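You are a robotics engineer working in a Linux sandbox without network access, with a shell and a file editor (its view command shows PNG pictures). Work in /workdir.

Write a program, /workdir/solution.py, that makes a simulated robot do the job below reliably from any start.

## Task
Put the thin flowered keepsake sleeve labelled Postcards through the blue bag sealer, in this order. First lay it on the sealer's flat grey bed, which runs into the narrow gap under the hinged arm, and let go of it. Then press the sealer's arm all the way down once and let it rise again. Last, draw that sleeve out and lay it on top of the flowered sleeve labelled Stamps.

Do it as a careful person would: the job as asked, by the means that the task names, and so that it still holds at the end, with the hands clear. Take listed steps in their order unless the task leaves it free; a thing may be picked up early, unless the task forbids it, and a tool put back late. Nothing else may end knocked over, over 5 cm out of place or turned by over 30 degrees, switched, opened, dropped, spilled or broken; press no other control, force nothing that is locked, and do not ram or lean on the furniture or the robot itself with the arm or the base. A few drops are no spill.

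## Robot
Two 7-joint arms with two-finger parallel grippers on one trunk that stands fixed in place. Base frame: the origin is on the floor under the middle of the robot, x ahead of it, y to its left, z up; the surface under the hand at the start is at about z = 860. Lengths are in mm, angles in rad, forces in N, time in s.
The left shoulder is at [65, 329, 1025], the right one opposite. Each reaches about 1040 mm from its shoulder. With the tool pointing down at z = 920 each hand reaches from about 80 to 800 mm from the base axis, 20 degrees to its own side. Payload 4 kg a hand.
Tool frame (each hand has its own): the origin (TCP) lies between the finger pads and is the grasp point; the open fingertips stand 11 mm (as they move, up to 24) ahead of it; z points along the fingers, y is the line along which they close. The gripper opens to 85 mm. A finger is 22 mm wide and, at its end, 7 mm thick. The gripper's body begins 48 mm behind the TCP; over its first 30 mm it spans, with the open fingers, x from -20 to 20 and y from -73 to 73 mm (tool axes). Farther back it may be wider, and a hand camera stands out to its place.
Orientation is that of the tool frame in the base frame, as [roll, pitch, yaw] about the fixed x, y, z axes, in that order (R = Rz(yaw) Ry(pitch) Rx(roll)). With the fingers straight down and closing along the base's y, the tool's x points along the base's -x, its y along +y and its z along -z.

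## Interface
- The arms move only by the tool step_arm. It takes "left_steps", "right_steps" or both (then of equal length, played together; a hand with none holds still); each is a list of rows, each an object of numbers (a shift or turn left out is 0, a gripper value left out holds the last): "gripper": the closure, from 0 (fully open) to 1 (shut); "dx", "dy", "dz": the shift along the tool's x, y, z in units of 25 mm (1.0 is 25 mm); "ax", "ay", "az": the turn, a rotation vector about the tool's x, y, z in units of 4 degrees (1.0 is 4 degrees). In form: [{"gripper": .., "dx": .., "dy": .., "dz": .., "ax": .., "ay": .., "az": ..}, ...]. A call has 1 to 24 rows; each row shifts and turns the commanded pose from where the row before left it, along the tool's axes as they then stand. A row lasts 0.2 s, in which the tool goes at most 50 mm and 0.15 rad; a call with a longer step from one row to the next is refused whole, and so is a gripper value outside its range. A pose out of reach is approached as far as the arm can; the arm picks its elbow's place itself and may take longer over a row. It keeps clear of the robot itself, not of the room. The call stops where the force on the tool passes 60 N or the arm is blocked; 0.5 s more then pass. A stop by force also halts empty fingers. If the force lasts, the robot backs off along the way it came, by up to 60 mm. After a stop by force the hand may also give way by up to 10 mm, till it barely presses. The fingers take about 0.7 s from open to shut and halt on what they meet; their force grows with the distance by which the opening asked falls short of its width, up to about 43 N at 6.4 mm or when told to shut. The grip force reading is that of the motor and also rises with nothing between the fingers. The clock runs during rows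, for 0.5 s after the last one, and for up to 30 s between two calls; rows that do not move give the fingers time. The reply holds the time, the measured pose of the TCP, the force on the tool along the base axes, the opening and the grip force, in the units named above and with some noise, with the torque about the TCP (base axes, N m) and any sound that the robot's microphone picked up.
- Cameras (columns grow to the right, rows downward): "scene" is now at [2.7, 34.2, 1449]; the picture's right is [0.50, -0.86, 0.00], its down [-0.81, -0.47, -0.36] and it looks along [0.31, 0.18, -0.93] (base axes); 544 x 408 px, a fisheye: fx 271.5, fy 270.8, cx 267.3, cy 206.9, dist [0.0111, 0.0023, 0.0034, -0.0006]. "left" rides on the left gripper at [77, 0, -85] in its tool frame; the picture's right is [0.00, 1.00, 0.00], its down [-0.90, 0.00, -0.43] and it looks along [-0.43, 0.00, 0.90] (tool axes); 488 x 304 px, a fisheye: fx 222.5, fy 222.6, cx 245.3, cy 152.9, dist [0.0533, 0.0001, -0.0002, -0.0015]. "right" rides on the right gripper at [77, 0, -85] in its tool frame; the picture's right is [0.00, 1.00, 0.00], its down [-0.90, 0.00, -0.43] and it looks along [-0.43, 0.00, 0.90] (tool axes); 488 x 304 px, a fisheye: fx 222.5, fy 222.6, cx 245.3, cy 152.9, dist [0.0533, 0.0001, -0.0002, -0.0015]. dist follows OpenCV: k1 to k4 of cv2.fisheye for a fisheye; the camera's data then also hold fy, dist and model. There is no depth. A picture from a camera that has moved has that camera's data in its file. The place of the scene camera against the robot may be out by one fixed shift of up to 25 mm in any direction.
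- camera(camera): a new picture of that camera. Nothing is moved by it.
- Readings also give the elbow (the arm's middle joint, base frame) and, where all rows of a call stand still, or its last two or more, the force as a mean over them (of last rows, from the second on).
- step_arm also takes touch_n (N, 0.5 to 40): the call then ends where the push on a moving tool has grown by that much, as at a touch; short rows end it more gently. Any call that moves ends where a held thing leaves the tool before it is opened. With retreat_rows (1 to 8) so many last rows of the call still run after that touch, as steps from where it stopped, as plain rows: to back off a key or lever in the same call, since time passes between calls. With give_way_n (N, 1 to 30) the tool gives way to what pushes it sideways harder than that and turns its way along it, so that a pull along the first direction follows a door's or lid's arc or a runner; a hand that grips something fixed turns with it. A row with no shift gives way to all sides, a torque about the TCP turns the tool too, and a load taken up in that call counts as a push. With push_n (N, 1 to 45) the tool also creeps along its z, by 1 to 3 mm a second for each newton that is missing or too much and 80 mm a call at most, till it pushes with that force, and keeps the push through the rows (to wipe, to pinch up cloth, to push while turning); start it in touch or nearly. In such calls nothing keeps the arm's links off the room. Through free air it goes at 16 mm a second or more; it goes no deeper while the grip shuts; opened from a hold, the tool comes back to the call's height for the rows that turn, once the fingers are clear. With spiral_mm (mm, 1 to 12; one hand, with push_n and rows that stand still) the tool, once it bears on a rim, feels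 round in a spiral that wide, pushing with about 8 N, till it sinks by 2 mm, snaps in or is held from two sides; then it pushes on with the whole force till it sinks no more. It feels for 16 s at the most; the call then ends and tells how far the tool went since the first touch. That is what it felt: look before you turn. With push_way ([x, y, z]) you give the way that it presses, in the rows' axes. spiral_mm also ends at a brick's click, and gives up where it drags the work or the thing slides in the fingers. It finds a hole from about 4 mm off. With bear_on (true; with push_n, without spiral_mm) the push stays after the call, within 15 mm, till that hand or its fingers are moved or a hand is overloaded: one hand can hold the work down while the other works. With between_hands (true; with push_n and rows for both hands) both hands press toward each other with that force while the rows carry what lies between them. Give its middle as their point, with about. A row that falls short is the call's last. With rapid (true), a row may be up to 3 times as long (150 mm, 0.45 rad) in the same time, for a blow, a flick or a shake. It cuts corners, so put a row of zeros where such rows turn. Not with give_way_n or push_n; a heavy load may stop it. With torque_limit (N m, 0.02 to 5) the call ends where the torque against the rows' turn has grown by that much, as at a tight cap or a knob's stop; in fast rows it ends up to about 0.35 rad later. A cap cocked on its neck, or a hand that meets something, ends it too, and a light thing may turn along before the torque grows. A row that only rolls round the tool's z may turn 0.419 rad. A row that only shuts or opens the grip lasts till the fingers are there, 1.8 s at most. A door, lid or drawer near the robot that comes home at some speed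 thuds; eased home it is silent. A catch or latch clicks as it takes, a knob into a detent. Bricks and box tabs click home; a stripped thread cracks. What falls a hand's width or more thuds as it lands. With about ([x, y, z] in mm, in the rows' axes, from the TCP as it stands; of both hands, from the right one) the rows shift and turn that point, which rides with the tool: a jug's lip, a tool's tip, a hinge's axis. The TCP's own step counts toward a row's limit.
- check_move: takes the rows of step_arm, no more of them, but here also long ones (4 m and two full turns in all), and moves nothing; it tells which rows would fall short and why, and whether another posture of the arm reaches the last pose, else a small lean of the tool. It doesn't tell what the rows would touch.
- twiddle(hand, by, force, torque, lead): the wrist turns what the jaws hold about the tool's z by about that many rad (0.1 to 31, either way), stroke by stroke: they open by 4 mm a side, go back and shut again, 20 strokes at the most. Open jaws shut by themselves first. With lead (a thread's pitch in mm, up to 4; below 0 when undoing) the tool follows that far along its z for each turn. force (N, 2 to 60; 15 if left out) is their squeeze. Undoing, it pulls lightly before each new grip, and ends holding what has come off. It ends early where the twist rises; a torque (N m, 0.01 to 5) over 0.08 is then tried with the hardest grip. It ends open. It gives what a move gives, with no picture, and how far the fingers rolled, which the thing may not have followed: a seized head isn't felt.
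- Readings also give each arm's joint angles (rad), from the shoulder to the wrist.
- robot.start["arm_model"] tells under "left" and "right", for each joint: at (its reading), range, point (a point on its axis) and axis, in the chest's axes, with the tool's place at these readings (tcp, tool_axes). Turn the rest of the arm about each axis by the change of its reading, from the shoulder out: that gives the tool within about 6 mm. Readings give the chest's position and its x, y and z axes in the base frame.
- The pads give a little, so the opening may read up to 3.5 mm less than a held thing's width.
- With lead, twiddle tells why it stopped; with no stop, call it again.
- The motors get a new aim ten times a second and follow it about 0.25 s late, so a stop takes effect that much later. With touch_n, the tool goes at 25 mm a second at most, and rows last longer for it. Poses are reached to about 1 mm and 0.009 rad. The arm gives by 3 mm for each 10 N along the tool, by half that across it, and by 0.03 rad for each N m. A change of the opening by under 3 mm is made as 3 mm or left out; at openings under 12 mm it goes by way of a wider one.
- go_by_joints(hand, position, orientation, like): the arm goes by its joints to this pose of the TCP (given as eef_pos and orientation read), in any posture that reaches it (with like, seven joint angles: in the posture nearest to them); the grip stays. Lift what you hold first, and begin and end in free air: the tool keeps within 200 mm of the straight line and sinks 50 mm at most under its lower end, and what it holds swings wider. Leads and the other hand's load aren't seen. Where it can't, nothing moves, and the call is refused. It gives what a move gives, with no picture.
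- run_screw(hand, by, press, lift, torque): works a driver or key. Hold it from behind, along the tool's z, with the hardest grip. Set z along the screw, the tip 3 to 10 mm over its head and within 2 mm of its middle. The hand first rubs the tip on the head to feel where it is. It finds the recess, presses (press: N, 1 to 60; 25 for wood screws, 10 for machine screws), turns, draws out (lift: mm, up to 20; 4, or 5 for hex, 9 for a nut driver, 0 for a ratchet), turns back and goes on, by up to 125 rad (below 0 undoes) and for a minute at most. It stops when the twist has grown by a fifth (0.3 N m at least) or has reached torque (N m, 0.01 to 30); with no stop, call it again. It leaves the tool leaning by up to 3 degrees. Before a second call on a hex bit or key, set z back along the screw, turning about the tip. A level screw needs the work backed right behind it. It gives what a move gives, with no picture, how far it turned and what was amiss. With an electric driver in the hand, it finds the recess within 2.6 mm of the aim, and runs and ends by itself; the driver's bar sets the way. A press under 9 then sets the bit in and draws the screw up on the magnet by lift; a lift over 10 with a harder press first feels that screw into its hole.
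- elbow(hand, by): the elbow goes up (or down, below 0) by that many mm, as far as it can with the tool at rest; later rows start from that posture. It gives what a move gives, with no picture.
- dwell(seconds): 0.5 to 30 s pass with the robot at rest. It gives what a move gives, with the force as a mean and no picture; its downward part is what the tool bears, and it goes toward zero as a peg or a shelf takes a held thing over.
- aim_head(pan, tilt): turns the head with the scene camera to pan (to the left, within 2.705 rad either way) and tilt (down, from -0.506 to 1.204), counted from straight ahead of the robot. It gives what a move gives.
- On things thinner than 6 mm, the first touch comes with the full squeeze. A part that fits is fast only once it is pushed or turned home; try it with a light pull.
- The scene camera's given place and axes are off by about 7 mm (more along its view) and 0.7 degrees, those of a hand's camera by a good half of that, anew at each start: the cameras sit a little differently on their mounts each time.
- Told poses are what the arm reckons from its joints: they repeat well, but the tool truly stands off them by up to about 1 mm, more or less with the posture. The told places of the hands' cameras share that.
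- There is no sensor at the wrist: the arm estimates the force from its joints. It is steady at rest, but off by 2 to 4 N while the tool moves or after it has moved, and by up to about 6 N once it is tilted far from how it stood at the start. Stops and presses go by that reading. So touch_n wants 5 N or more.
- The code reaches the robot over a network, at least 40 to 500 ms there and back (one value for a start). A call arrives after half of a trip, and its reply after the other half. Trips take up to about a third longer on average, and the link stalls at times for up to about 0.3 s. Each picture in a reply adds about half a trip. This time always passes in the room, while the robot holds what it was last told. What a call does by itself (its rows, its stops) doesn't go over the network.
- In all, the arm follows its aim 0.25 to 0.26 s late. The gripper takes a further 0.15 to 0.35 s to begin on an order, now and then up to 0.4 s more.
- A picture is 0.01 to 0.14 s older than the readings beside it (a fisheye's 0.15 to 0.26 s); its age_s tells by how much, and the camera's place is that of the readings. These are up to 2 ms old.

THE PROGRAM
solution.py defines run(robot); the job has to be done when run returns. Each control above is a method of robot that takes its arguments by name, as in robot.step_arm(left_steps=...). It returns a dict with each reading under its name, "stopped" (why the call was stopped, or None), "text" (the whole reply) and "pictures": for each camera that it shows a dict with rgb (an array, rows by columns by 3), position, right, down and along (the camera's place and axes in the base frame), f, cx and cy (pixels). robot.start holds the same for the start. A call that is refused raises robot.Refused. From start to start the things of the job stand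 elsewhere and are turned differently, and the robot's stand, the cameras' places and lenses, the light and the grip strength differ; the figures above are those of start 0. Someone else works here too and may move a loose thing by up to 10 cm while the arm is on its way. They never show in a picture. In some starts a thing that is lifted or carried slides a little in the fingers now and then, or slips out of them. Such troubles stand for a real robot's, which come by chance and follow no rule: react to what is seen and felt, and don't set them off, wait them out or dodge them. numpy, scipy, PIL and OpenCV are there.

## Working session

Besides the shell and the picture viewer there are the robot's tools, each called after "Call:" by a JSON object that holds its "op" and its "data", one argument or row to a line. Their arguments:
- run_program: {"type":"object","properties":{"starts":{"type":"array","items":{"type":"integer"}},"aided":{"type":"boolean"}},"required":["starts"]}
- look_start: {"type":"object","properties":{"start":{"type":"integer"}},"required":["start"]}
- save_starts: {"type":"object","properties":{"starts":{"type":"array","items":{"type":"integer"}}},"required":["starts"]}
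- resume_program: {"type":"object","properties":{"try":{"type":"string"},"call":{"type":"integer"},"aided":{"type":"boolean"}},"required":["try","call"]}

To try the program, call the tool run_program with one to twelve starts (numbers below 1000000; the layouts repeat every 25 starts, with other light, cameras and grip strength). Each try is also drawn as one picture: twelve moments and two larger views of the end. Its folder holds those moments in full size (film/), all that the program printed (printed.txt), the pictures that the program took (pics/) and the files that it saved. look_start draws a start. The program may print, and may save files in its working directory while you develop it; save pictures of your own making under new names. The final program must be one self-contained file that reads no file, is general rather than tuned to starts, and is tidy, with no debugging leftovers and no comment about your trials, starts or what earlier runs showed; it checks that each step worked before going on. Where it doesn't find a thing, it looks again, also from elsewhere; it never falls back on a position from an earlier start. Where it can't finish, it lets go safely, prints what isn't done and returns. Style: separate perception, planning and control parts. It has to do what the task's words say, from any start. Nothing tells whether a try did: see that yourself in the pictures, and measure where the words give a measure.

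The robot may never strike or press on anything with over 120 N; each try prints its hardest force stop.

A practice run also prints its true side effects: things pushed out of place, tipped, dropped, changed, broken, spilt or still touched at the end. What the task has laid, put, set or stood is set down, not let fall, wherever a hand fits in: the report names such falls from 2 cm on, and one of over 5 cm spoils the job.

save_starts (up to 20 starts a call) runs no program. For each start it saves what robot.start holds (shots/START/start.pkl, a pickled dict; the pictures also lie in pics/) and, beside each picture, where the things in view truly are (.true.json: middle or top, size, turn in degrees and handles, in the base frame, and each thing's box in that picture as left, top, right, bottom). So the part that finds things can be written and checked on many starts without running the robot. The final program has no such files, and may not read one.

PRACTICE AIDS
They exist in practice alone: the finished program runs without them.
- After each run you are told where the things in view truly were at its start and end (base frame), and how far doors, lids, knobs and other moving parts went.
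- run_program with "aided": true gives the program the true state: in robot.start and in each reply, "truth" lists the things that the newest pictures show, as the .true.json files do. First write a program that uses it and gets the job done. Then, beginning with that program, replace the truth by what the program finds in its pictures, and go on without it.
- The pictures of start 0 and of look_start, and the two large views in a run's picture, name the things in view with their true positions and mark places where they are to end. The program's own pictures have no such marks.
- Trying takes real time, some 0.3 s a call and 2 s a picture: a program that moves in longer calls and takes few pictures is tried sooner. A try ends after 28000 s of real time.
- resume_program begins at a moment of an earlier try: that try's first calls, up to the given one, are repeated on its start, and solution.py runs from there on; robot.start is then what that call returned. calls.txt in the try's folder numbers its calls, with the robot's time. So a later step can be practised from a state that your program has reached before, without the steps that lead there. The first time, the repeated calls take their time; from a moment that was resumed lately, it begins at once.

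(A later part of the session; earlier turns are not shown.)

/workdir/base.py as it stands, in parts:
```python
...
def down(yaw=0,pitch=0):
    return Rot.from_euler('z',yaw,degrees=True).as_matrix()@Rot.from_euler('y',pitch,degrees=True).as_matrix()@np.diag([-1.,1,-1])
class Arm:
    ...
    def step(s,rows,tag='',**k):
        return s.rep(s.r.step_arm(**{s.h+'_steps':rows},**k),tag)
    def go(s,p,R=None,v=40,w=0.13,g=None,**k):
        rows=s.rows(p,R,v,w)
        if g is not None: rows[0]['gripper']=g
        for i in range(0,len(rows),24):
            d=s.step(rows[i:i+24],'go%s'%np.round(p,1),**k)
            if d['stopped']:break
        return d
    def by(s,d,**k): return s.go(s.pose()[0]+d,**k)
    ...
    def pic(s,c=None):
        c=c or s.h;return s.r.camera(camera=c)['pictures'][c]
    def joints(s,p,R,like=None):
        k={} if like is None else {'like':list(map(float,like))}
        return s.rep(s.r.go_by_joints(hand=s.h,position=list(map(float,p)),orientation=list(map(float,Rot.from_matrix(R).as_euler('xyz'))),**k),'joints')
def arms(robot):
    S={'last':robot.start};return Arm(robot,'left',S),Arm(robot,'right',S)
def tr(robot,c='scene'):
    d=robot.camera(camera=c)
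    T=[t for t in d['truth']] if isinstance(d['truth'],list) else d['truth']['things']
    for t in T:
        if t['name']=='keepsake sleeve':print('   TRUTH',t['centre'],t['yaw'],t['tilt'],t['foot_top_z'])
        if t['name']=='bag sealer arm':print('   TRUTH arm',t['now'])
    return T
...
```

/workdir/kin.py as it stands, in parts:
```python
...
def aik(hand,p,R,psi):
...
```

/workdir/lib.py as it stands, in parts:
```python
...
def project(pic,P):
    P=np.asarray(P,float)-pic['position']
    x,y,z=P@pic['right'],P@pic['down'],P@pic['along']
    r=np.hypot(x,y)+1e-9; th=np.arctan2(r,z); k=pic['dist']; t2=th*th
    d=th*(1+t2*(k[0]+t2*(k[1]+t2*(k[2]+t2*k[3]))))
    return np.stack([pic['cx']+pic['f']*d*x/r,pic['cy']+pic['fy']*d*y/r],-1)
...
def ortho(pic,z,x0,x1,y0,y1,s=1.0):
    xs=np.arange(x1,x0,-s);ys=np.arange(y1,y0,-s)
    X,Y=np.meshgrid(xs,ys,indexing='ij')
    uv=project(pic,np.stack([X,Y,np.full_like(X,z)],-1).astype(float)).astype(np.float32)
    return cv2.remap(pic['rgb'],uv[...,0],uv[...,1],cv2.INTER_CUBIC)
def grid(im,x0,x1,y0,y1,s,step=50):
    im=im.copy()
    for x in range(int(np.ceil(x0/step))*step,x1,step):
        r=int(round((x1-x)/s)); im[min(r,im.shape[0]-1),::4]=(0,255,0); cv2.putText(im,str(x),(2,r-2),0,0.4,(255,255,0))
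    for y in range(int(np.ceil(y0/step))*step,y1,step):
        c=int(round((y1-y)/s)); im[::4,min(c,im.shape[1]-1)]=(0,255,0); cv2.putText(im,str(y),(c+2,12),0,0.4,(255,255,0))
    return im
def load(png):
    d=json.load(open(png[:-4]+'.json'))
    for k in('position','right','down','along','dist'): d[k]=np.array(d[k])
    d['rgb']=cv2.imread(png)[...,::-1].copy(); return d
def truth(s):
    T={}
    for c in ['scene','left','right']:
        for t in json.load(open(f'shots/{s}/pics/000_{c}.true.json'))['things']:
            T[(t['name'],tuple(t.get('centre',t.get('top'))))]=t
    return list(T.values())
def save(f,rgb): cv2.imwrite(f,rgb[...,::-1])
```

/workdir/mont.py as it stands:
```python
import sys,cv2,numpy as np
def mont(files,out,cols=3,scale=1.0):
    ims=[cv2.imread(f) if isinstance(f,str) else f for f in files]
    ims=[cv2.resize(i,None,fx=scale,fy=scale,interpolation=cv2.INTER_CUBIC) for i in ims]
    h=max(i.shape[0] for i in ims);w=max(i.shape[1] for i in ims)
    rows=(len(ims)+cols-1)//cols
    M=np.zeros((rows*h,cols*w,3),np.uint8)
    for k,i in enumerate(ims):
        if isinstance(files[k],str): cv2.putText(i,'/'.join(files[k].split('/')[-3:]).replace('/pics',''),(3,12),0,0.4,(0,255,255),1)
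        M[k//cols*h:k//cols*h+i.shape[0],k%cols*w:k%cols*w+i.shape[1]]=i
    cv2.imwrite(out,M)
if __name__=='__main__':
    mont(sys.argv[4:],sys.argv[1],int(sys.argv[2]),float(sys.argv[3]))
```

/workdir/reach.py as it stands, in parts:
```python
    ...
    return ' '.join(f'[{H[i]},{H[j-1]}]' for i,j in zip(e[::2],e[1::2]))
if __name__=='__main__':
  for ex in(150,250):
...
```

```bash
cd /workdir; cat > mk.py <<'E'
from lib import *
def patch(p,c,a,s=1.0,m=8,z=863):
    u=np.arange(-95-m+s/2,95+m,s);v=np.arange(65+m-s/2,-65-m,-s)
    U,V=np.meshgrid(u,v);a=np.radians(a)
    P=np.stack([c[0]+U*np.cos(a)-V*np.sin(a),c[1]+U*np.sin(a)+V*np.cos(a),0*U+z],-1)
    uv=project(p,P).astype(np.float32)
    return cv2.remap(p['rgb'],uv[...,0],uv[...,1],cv2.INTER_CUBIC)
if __name__=='__main__':
    A=[];B=[]
    for s in range(25):
        T=sorted([t for t in truth(s) if t['name']=='keepsake sleeve'],key=lambda t:-t['centre'][1])
        p=load(f'shots/{s}/pics/000_scene.png')
        A.append(patch(p,T[0]['centre'],T[0]['yaw']+90,1.5,20));B.append(patch(p,T[1]['centre'],T[1]['yaw']+90,1.5,20))
    A=A+B
    M=np.vstack([np.hstack(A[i*10:i*10+10]) for i in range(5)])
    P=patch(load('runs/003_start6/pics/019_left.png'),(240,117),-90,.4)
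    Q=patch(load('shots/21/pics/000_right.png'),(416,-195),264,.4)
    R=patch(load('shots/13/pics/000_right.png'),(464,-111),76,.4)
    N=np.hstack([P,Q,R]);w=min(N.shape[1],M.shape[1])
    save('v/a.png',np.vstack([M[:,:w],N[:,:w]]))
E
python3 mk.py
```

```text
(no output)
```

View /workdir/v/a.png

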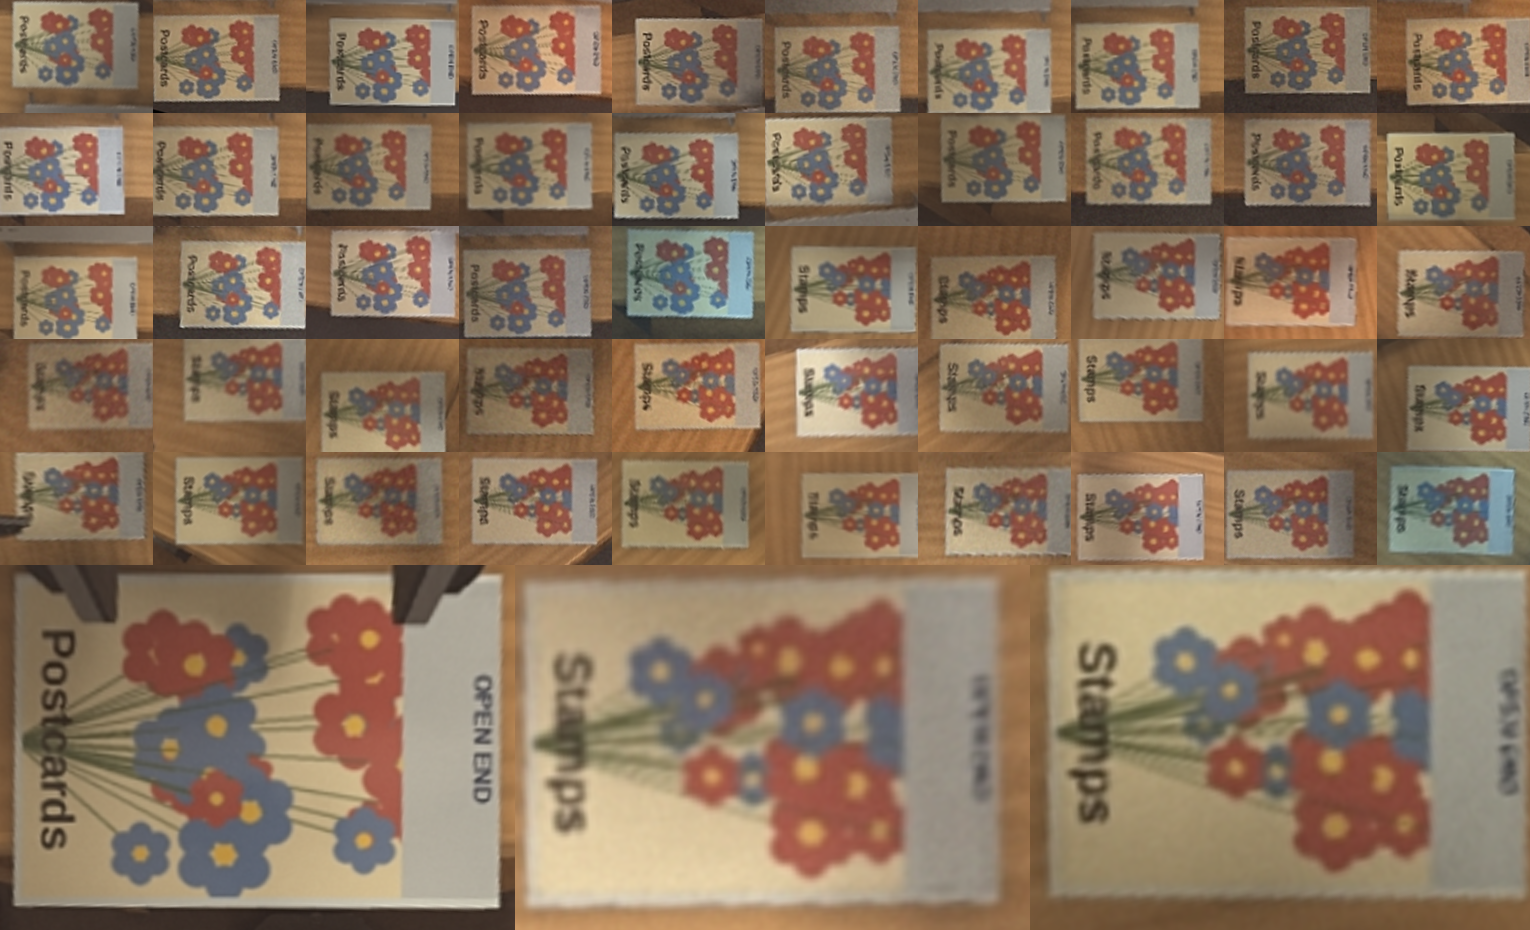

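```bash
cd /workdir; cat > e1.py <<'E'
def run(robot):
    L,R=arms(robot)
    Arm.rep=lambda s,d,tag='':(s.S.update(last=d),d)[1]
    R.joints([300,-620,1150],down(-60),aik('right',[300,-620,1150],down(-60),0))
    L.go([215,117,1100],down(0));L.go([225,117,950],down(0));L.pic();L.go([215,117,1100],down(0))
    L.go([440,-195,1100],down(0));L.go([450,-195,950],down(-6));L.pic();L.go([440,-195,1100],down(0))
    L.go([370,145,1120],down(0));L.pic()
    L.go([460,237,1120],down(0),g=1);L.go([460,237,1075],down(0))
    d=L.by([0,0,-40],v=2,touch_n=5);print(d['left_eef_pos'],d['left_wrist_force'],d['stopped'])
    for i in range(22):
        d=L.by([0,1.2,-7] if i<8 else [0,0.2,-3],v=4)
        T=[t for t in robot.camera(camera='scene')['truth'] if t['name']=='bag sealer arm'] if i>6 or i==0 else []
        print(d['left_eef_pos'],d['left_wrist_force'],[t['now'] for t in T],d['text'].split('head pan')[1][24:],[k for k in d if k not in robot.start][1:])
        if d['left_wrist_force'][2]>38:break
    d=L.step([{}]*15);print([k for k in d if k not in robot.start])
    d=L.by([0,-15,130],v=10);print(d['stopped'],[k for k in d if k not in robot.start]);L.pic('scene')
E
cat kin.py base.py e1.py > solution.py
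```

```text
(no output)
```

Call:
{"op": "run_program", "data": {
  "starts": [21],
  "aided": true
}}

```text
start 21: the program ran to its end; ended at 57 s after 49 calls; force stops 0; side effects: none; picture: runs/007_start21/film.png
truly, at the start (base frame, mm): keepsake sleeve middle [190.0, 117.0, 861.0], turned -180.0 degrees; bag sealer bed top [390.0, 145.0, 910.0], turned 90.0 degrees; bag sealer arm middle [460.0, 151.0, 976.0], turned to -0.0 degrees (shut 0.0, open 16.0); keepsake sleeve middle [416.0, -195.0, 861.0], turned 174.0 degrees; bag sealer timer dial middle [406.0, -5.0, 884.0], turned to 0.0 degrees (shut 0.0, open 120.0); bag sealer middle [382.0, 130.0, 902.0], turned -90.0 degrees; slide viewer power switch middle [395.0, -380.0, 909.0], turned to -0.0 degrees (shut 0.0, open 40.0); slide viewer middle [490.0, -430.0, 945.0], turned -90.0 degrees; bag sealer cord middle [639.0, 136.0, 875.0]
truly, at the end (base frame, mm): keepsake sleeve middle [190.0, 117.0, 861.0], turned -180.0 degrees; bag sealer bed top [390.0, 145.0, 910.0], turned 90.0 degrees; bag sealer arm middle [460.0, 151.0, 976.0], turned to -0.0 degrees (shut 0.0, open 16.0); keepsake sleeve middle [416.0, -195.0, 861.0], turned 174.0 degrees; bag sealer middle [383.0, 130.0, 902.0], turned -90.0 degrees; photo slide middle [310.0, -600.0, 865.0], turned -90.0 degrees; photo slide middle [310.0, -660.0, 865.0], turned -90.0 degrees; photo slide middle [250.0, -600.0, 865.0], turned -90.0 degrees; slide tray middle [280.0, -660.0, 866.0], turned 90.0 degrees; photo slide middle [250.0, -660.0, 865.0], turned -90.0 degrees; bag sealer cord middle [639.0, 136.0, 875.0]; photo slide middle [310.0, -720.0, 865.0], turned -90.0 degrees; slide viewer focus dial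 middle [392.0, -465.0, 903.0], turned to 0.0 degrees (shut 0.0, open 180.0); photo slide middle [250.0, -720.0, 865.0], turned -90.0 degrees; bag sealer plug middle [738.0, 130.0, 970.0], turned -90.0 degrees; bag sealer timer dial middle [406.0, -5.0, 884.0], turned to 0.0 degrees (shut 0.0, open 120.0)
truly, parts that move: bag sealer arm turns from 0 (shut) to 16 (open) degrees: -0 at the start, -0 to 16 on the way, -0 at the end; bag sealer timer dial turns from 0 (shut) to 120 (open) degrees: 0 at the start, 0 to 0 on the way, 0 at the end; slide viewer power switch turns from 0 (shut) to 40 (open) degrees: -0 at the start, -0 to -0 on the way, -0 at the end; slide viewer focus dial turns from 0 (shut) to 180 (open) degrees: 0 at the start, 0 to 0 on the way, 0 at the end
[460.1, 237.2, 1051.6] [-0.2, -1.8, 2.8] stopped in row 15 (left hand): the force on the tool changed by as much as was asked; the commanded pose now lies on the row's line, as far along as the tool got
[460.4, 239.2, 1045.4] [-0.6, 0.1, 5.9] [1.3]  []
[460.2, 240.5, 1039.2] [0.2, 0.0, 6.5] []  []
[460.2, 242.1, 1031.9] [0.1, 0.0, 7.3] []  []
[460.2, 243.4, 1025.5] [0.1, 2.0, 7.2] []  []
[460.2, 244.8, 1018.9] [-0.6, 2.1, 7.7] []  []
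[460.2, 245.9, 1011.8] [-1.0, 1.2, 8.1] []  []
[460.3, 247.1, 1004.8] [-0.4, 2.5, 9.0] []  []
[460.2, 248.3, 997.6] [-1.2, 2.9, 9.1] [11.9]  []
[460.1, 248.7, 995.1] [-1.2, 2.0, 8.8] [12.4]  []
[460.4, 249.0, 992.6] [-0.6, 2.0, 9.0] [13.0]  []
[460.2, 249.3, 989.4] [-1.7, 2.2, 9.7] [13.7]  []
[460.4, 249.5, 986.6] [-3.4, 3.6, 9.7] [14.4]  []
[460.3, 250.0, 984.0] [-1.9, 3.1, 10.4] [15.0]  []
[460.3, 250.1, 980.6] [-2.4, 4.3, 10.5] [15.6] heard: thud ['heard']
[460.4, 250.1, 978.9] [-2.8, 4.5, 14.5] [16.0]  []
[460.4, 250.2, 978.9] [-4.2, 3.6, 20.2] [16.0]  []
[460.4, 250.2, 978.9] [-3.0, 3.9, 26.4] [16.0]  []
[460.3, 250.2, 978.9] [-3.6, 4.8, 32.6] [16.0]  []
[460.3, 250.1, 978.8] [-4.4, 5.9, 39.2] [16.0]  []
['left_mean force', 'right_mean force', "left joints allow a turn about the tool's z of"]
None ["left joints allow a turn about the tool's z of"]
```

```bash
cd /workdir; D=$(ls -d runs/* | tail -1); ls $D/pics/*left.png; python3 mont.py v/a.png 3 1.1 $(ls $D/pics/*left.png | tail -3) $(ls $D/pics/*scene.png | tail -2)
```

```text
runs/007_start21/pics/000_left.png
runs/007_start21/pics/005_left.png
runs/007_start21/pics/010_left.png
runs/007_start21/pics/014_left.png
```

View /workdir/v/a.png

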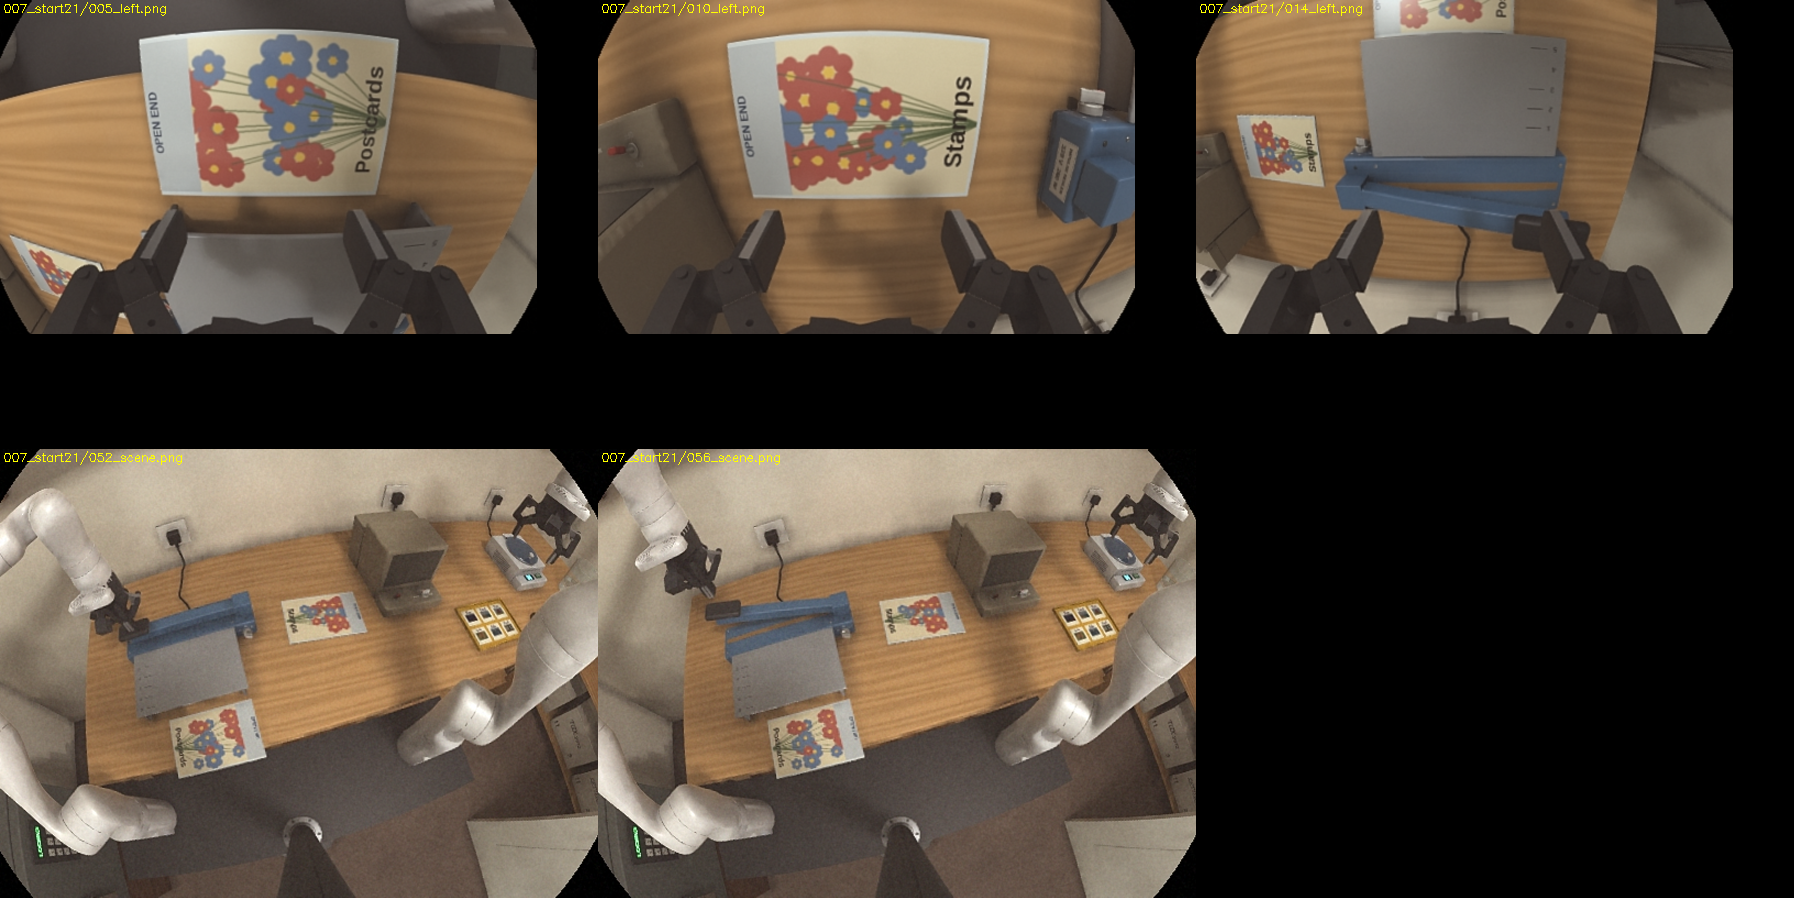

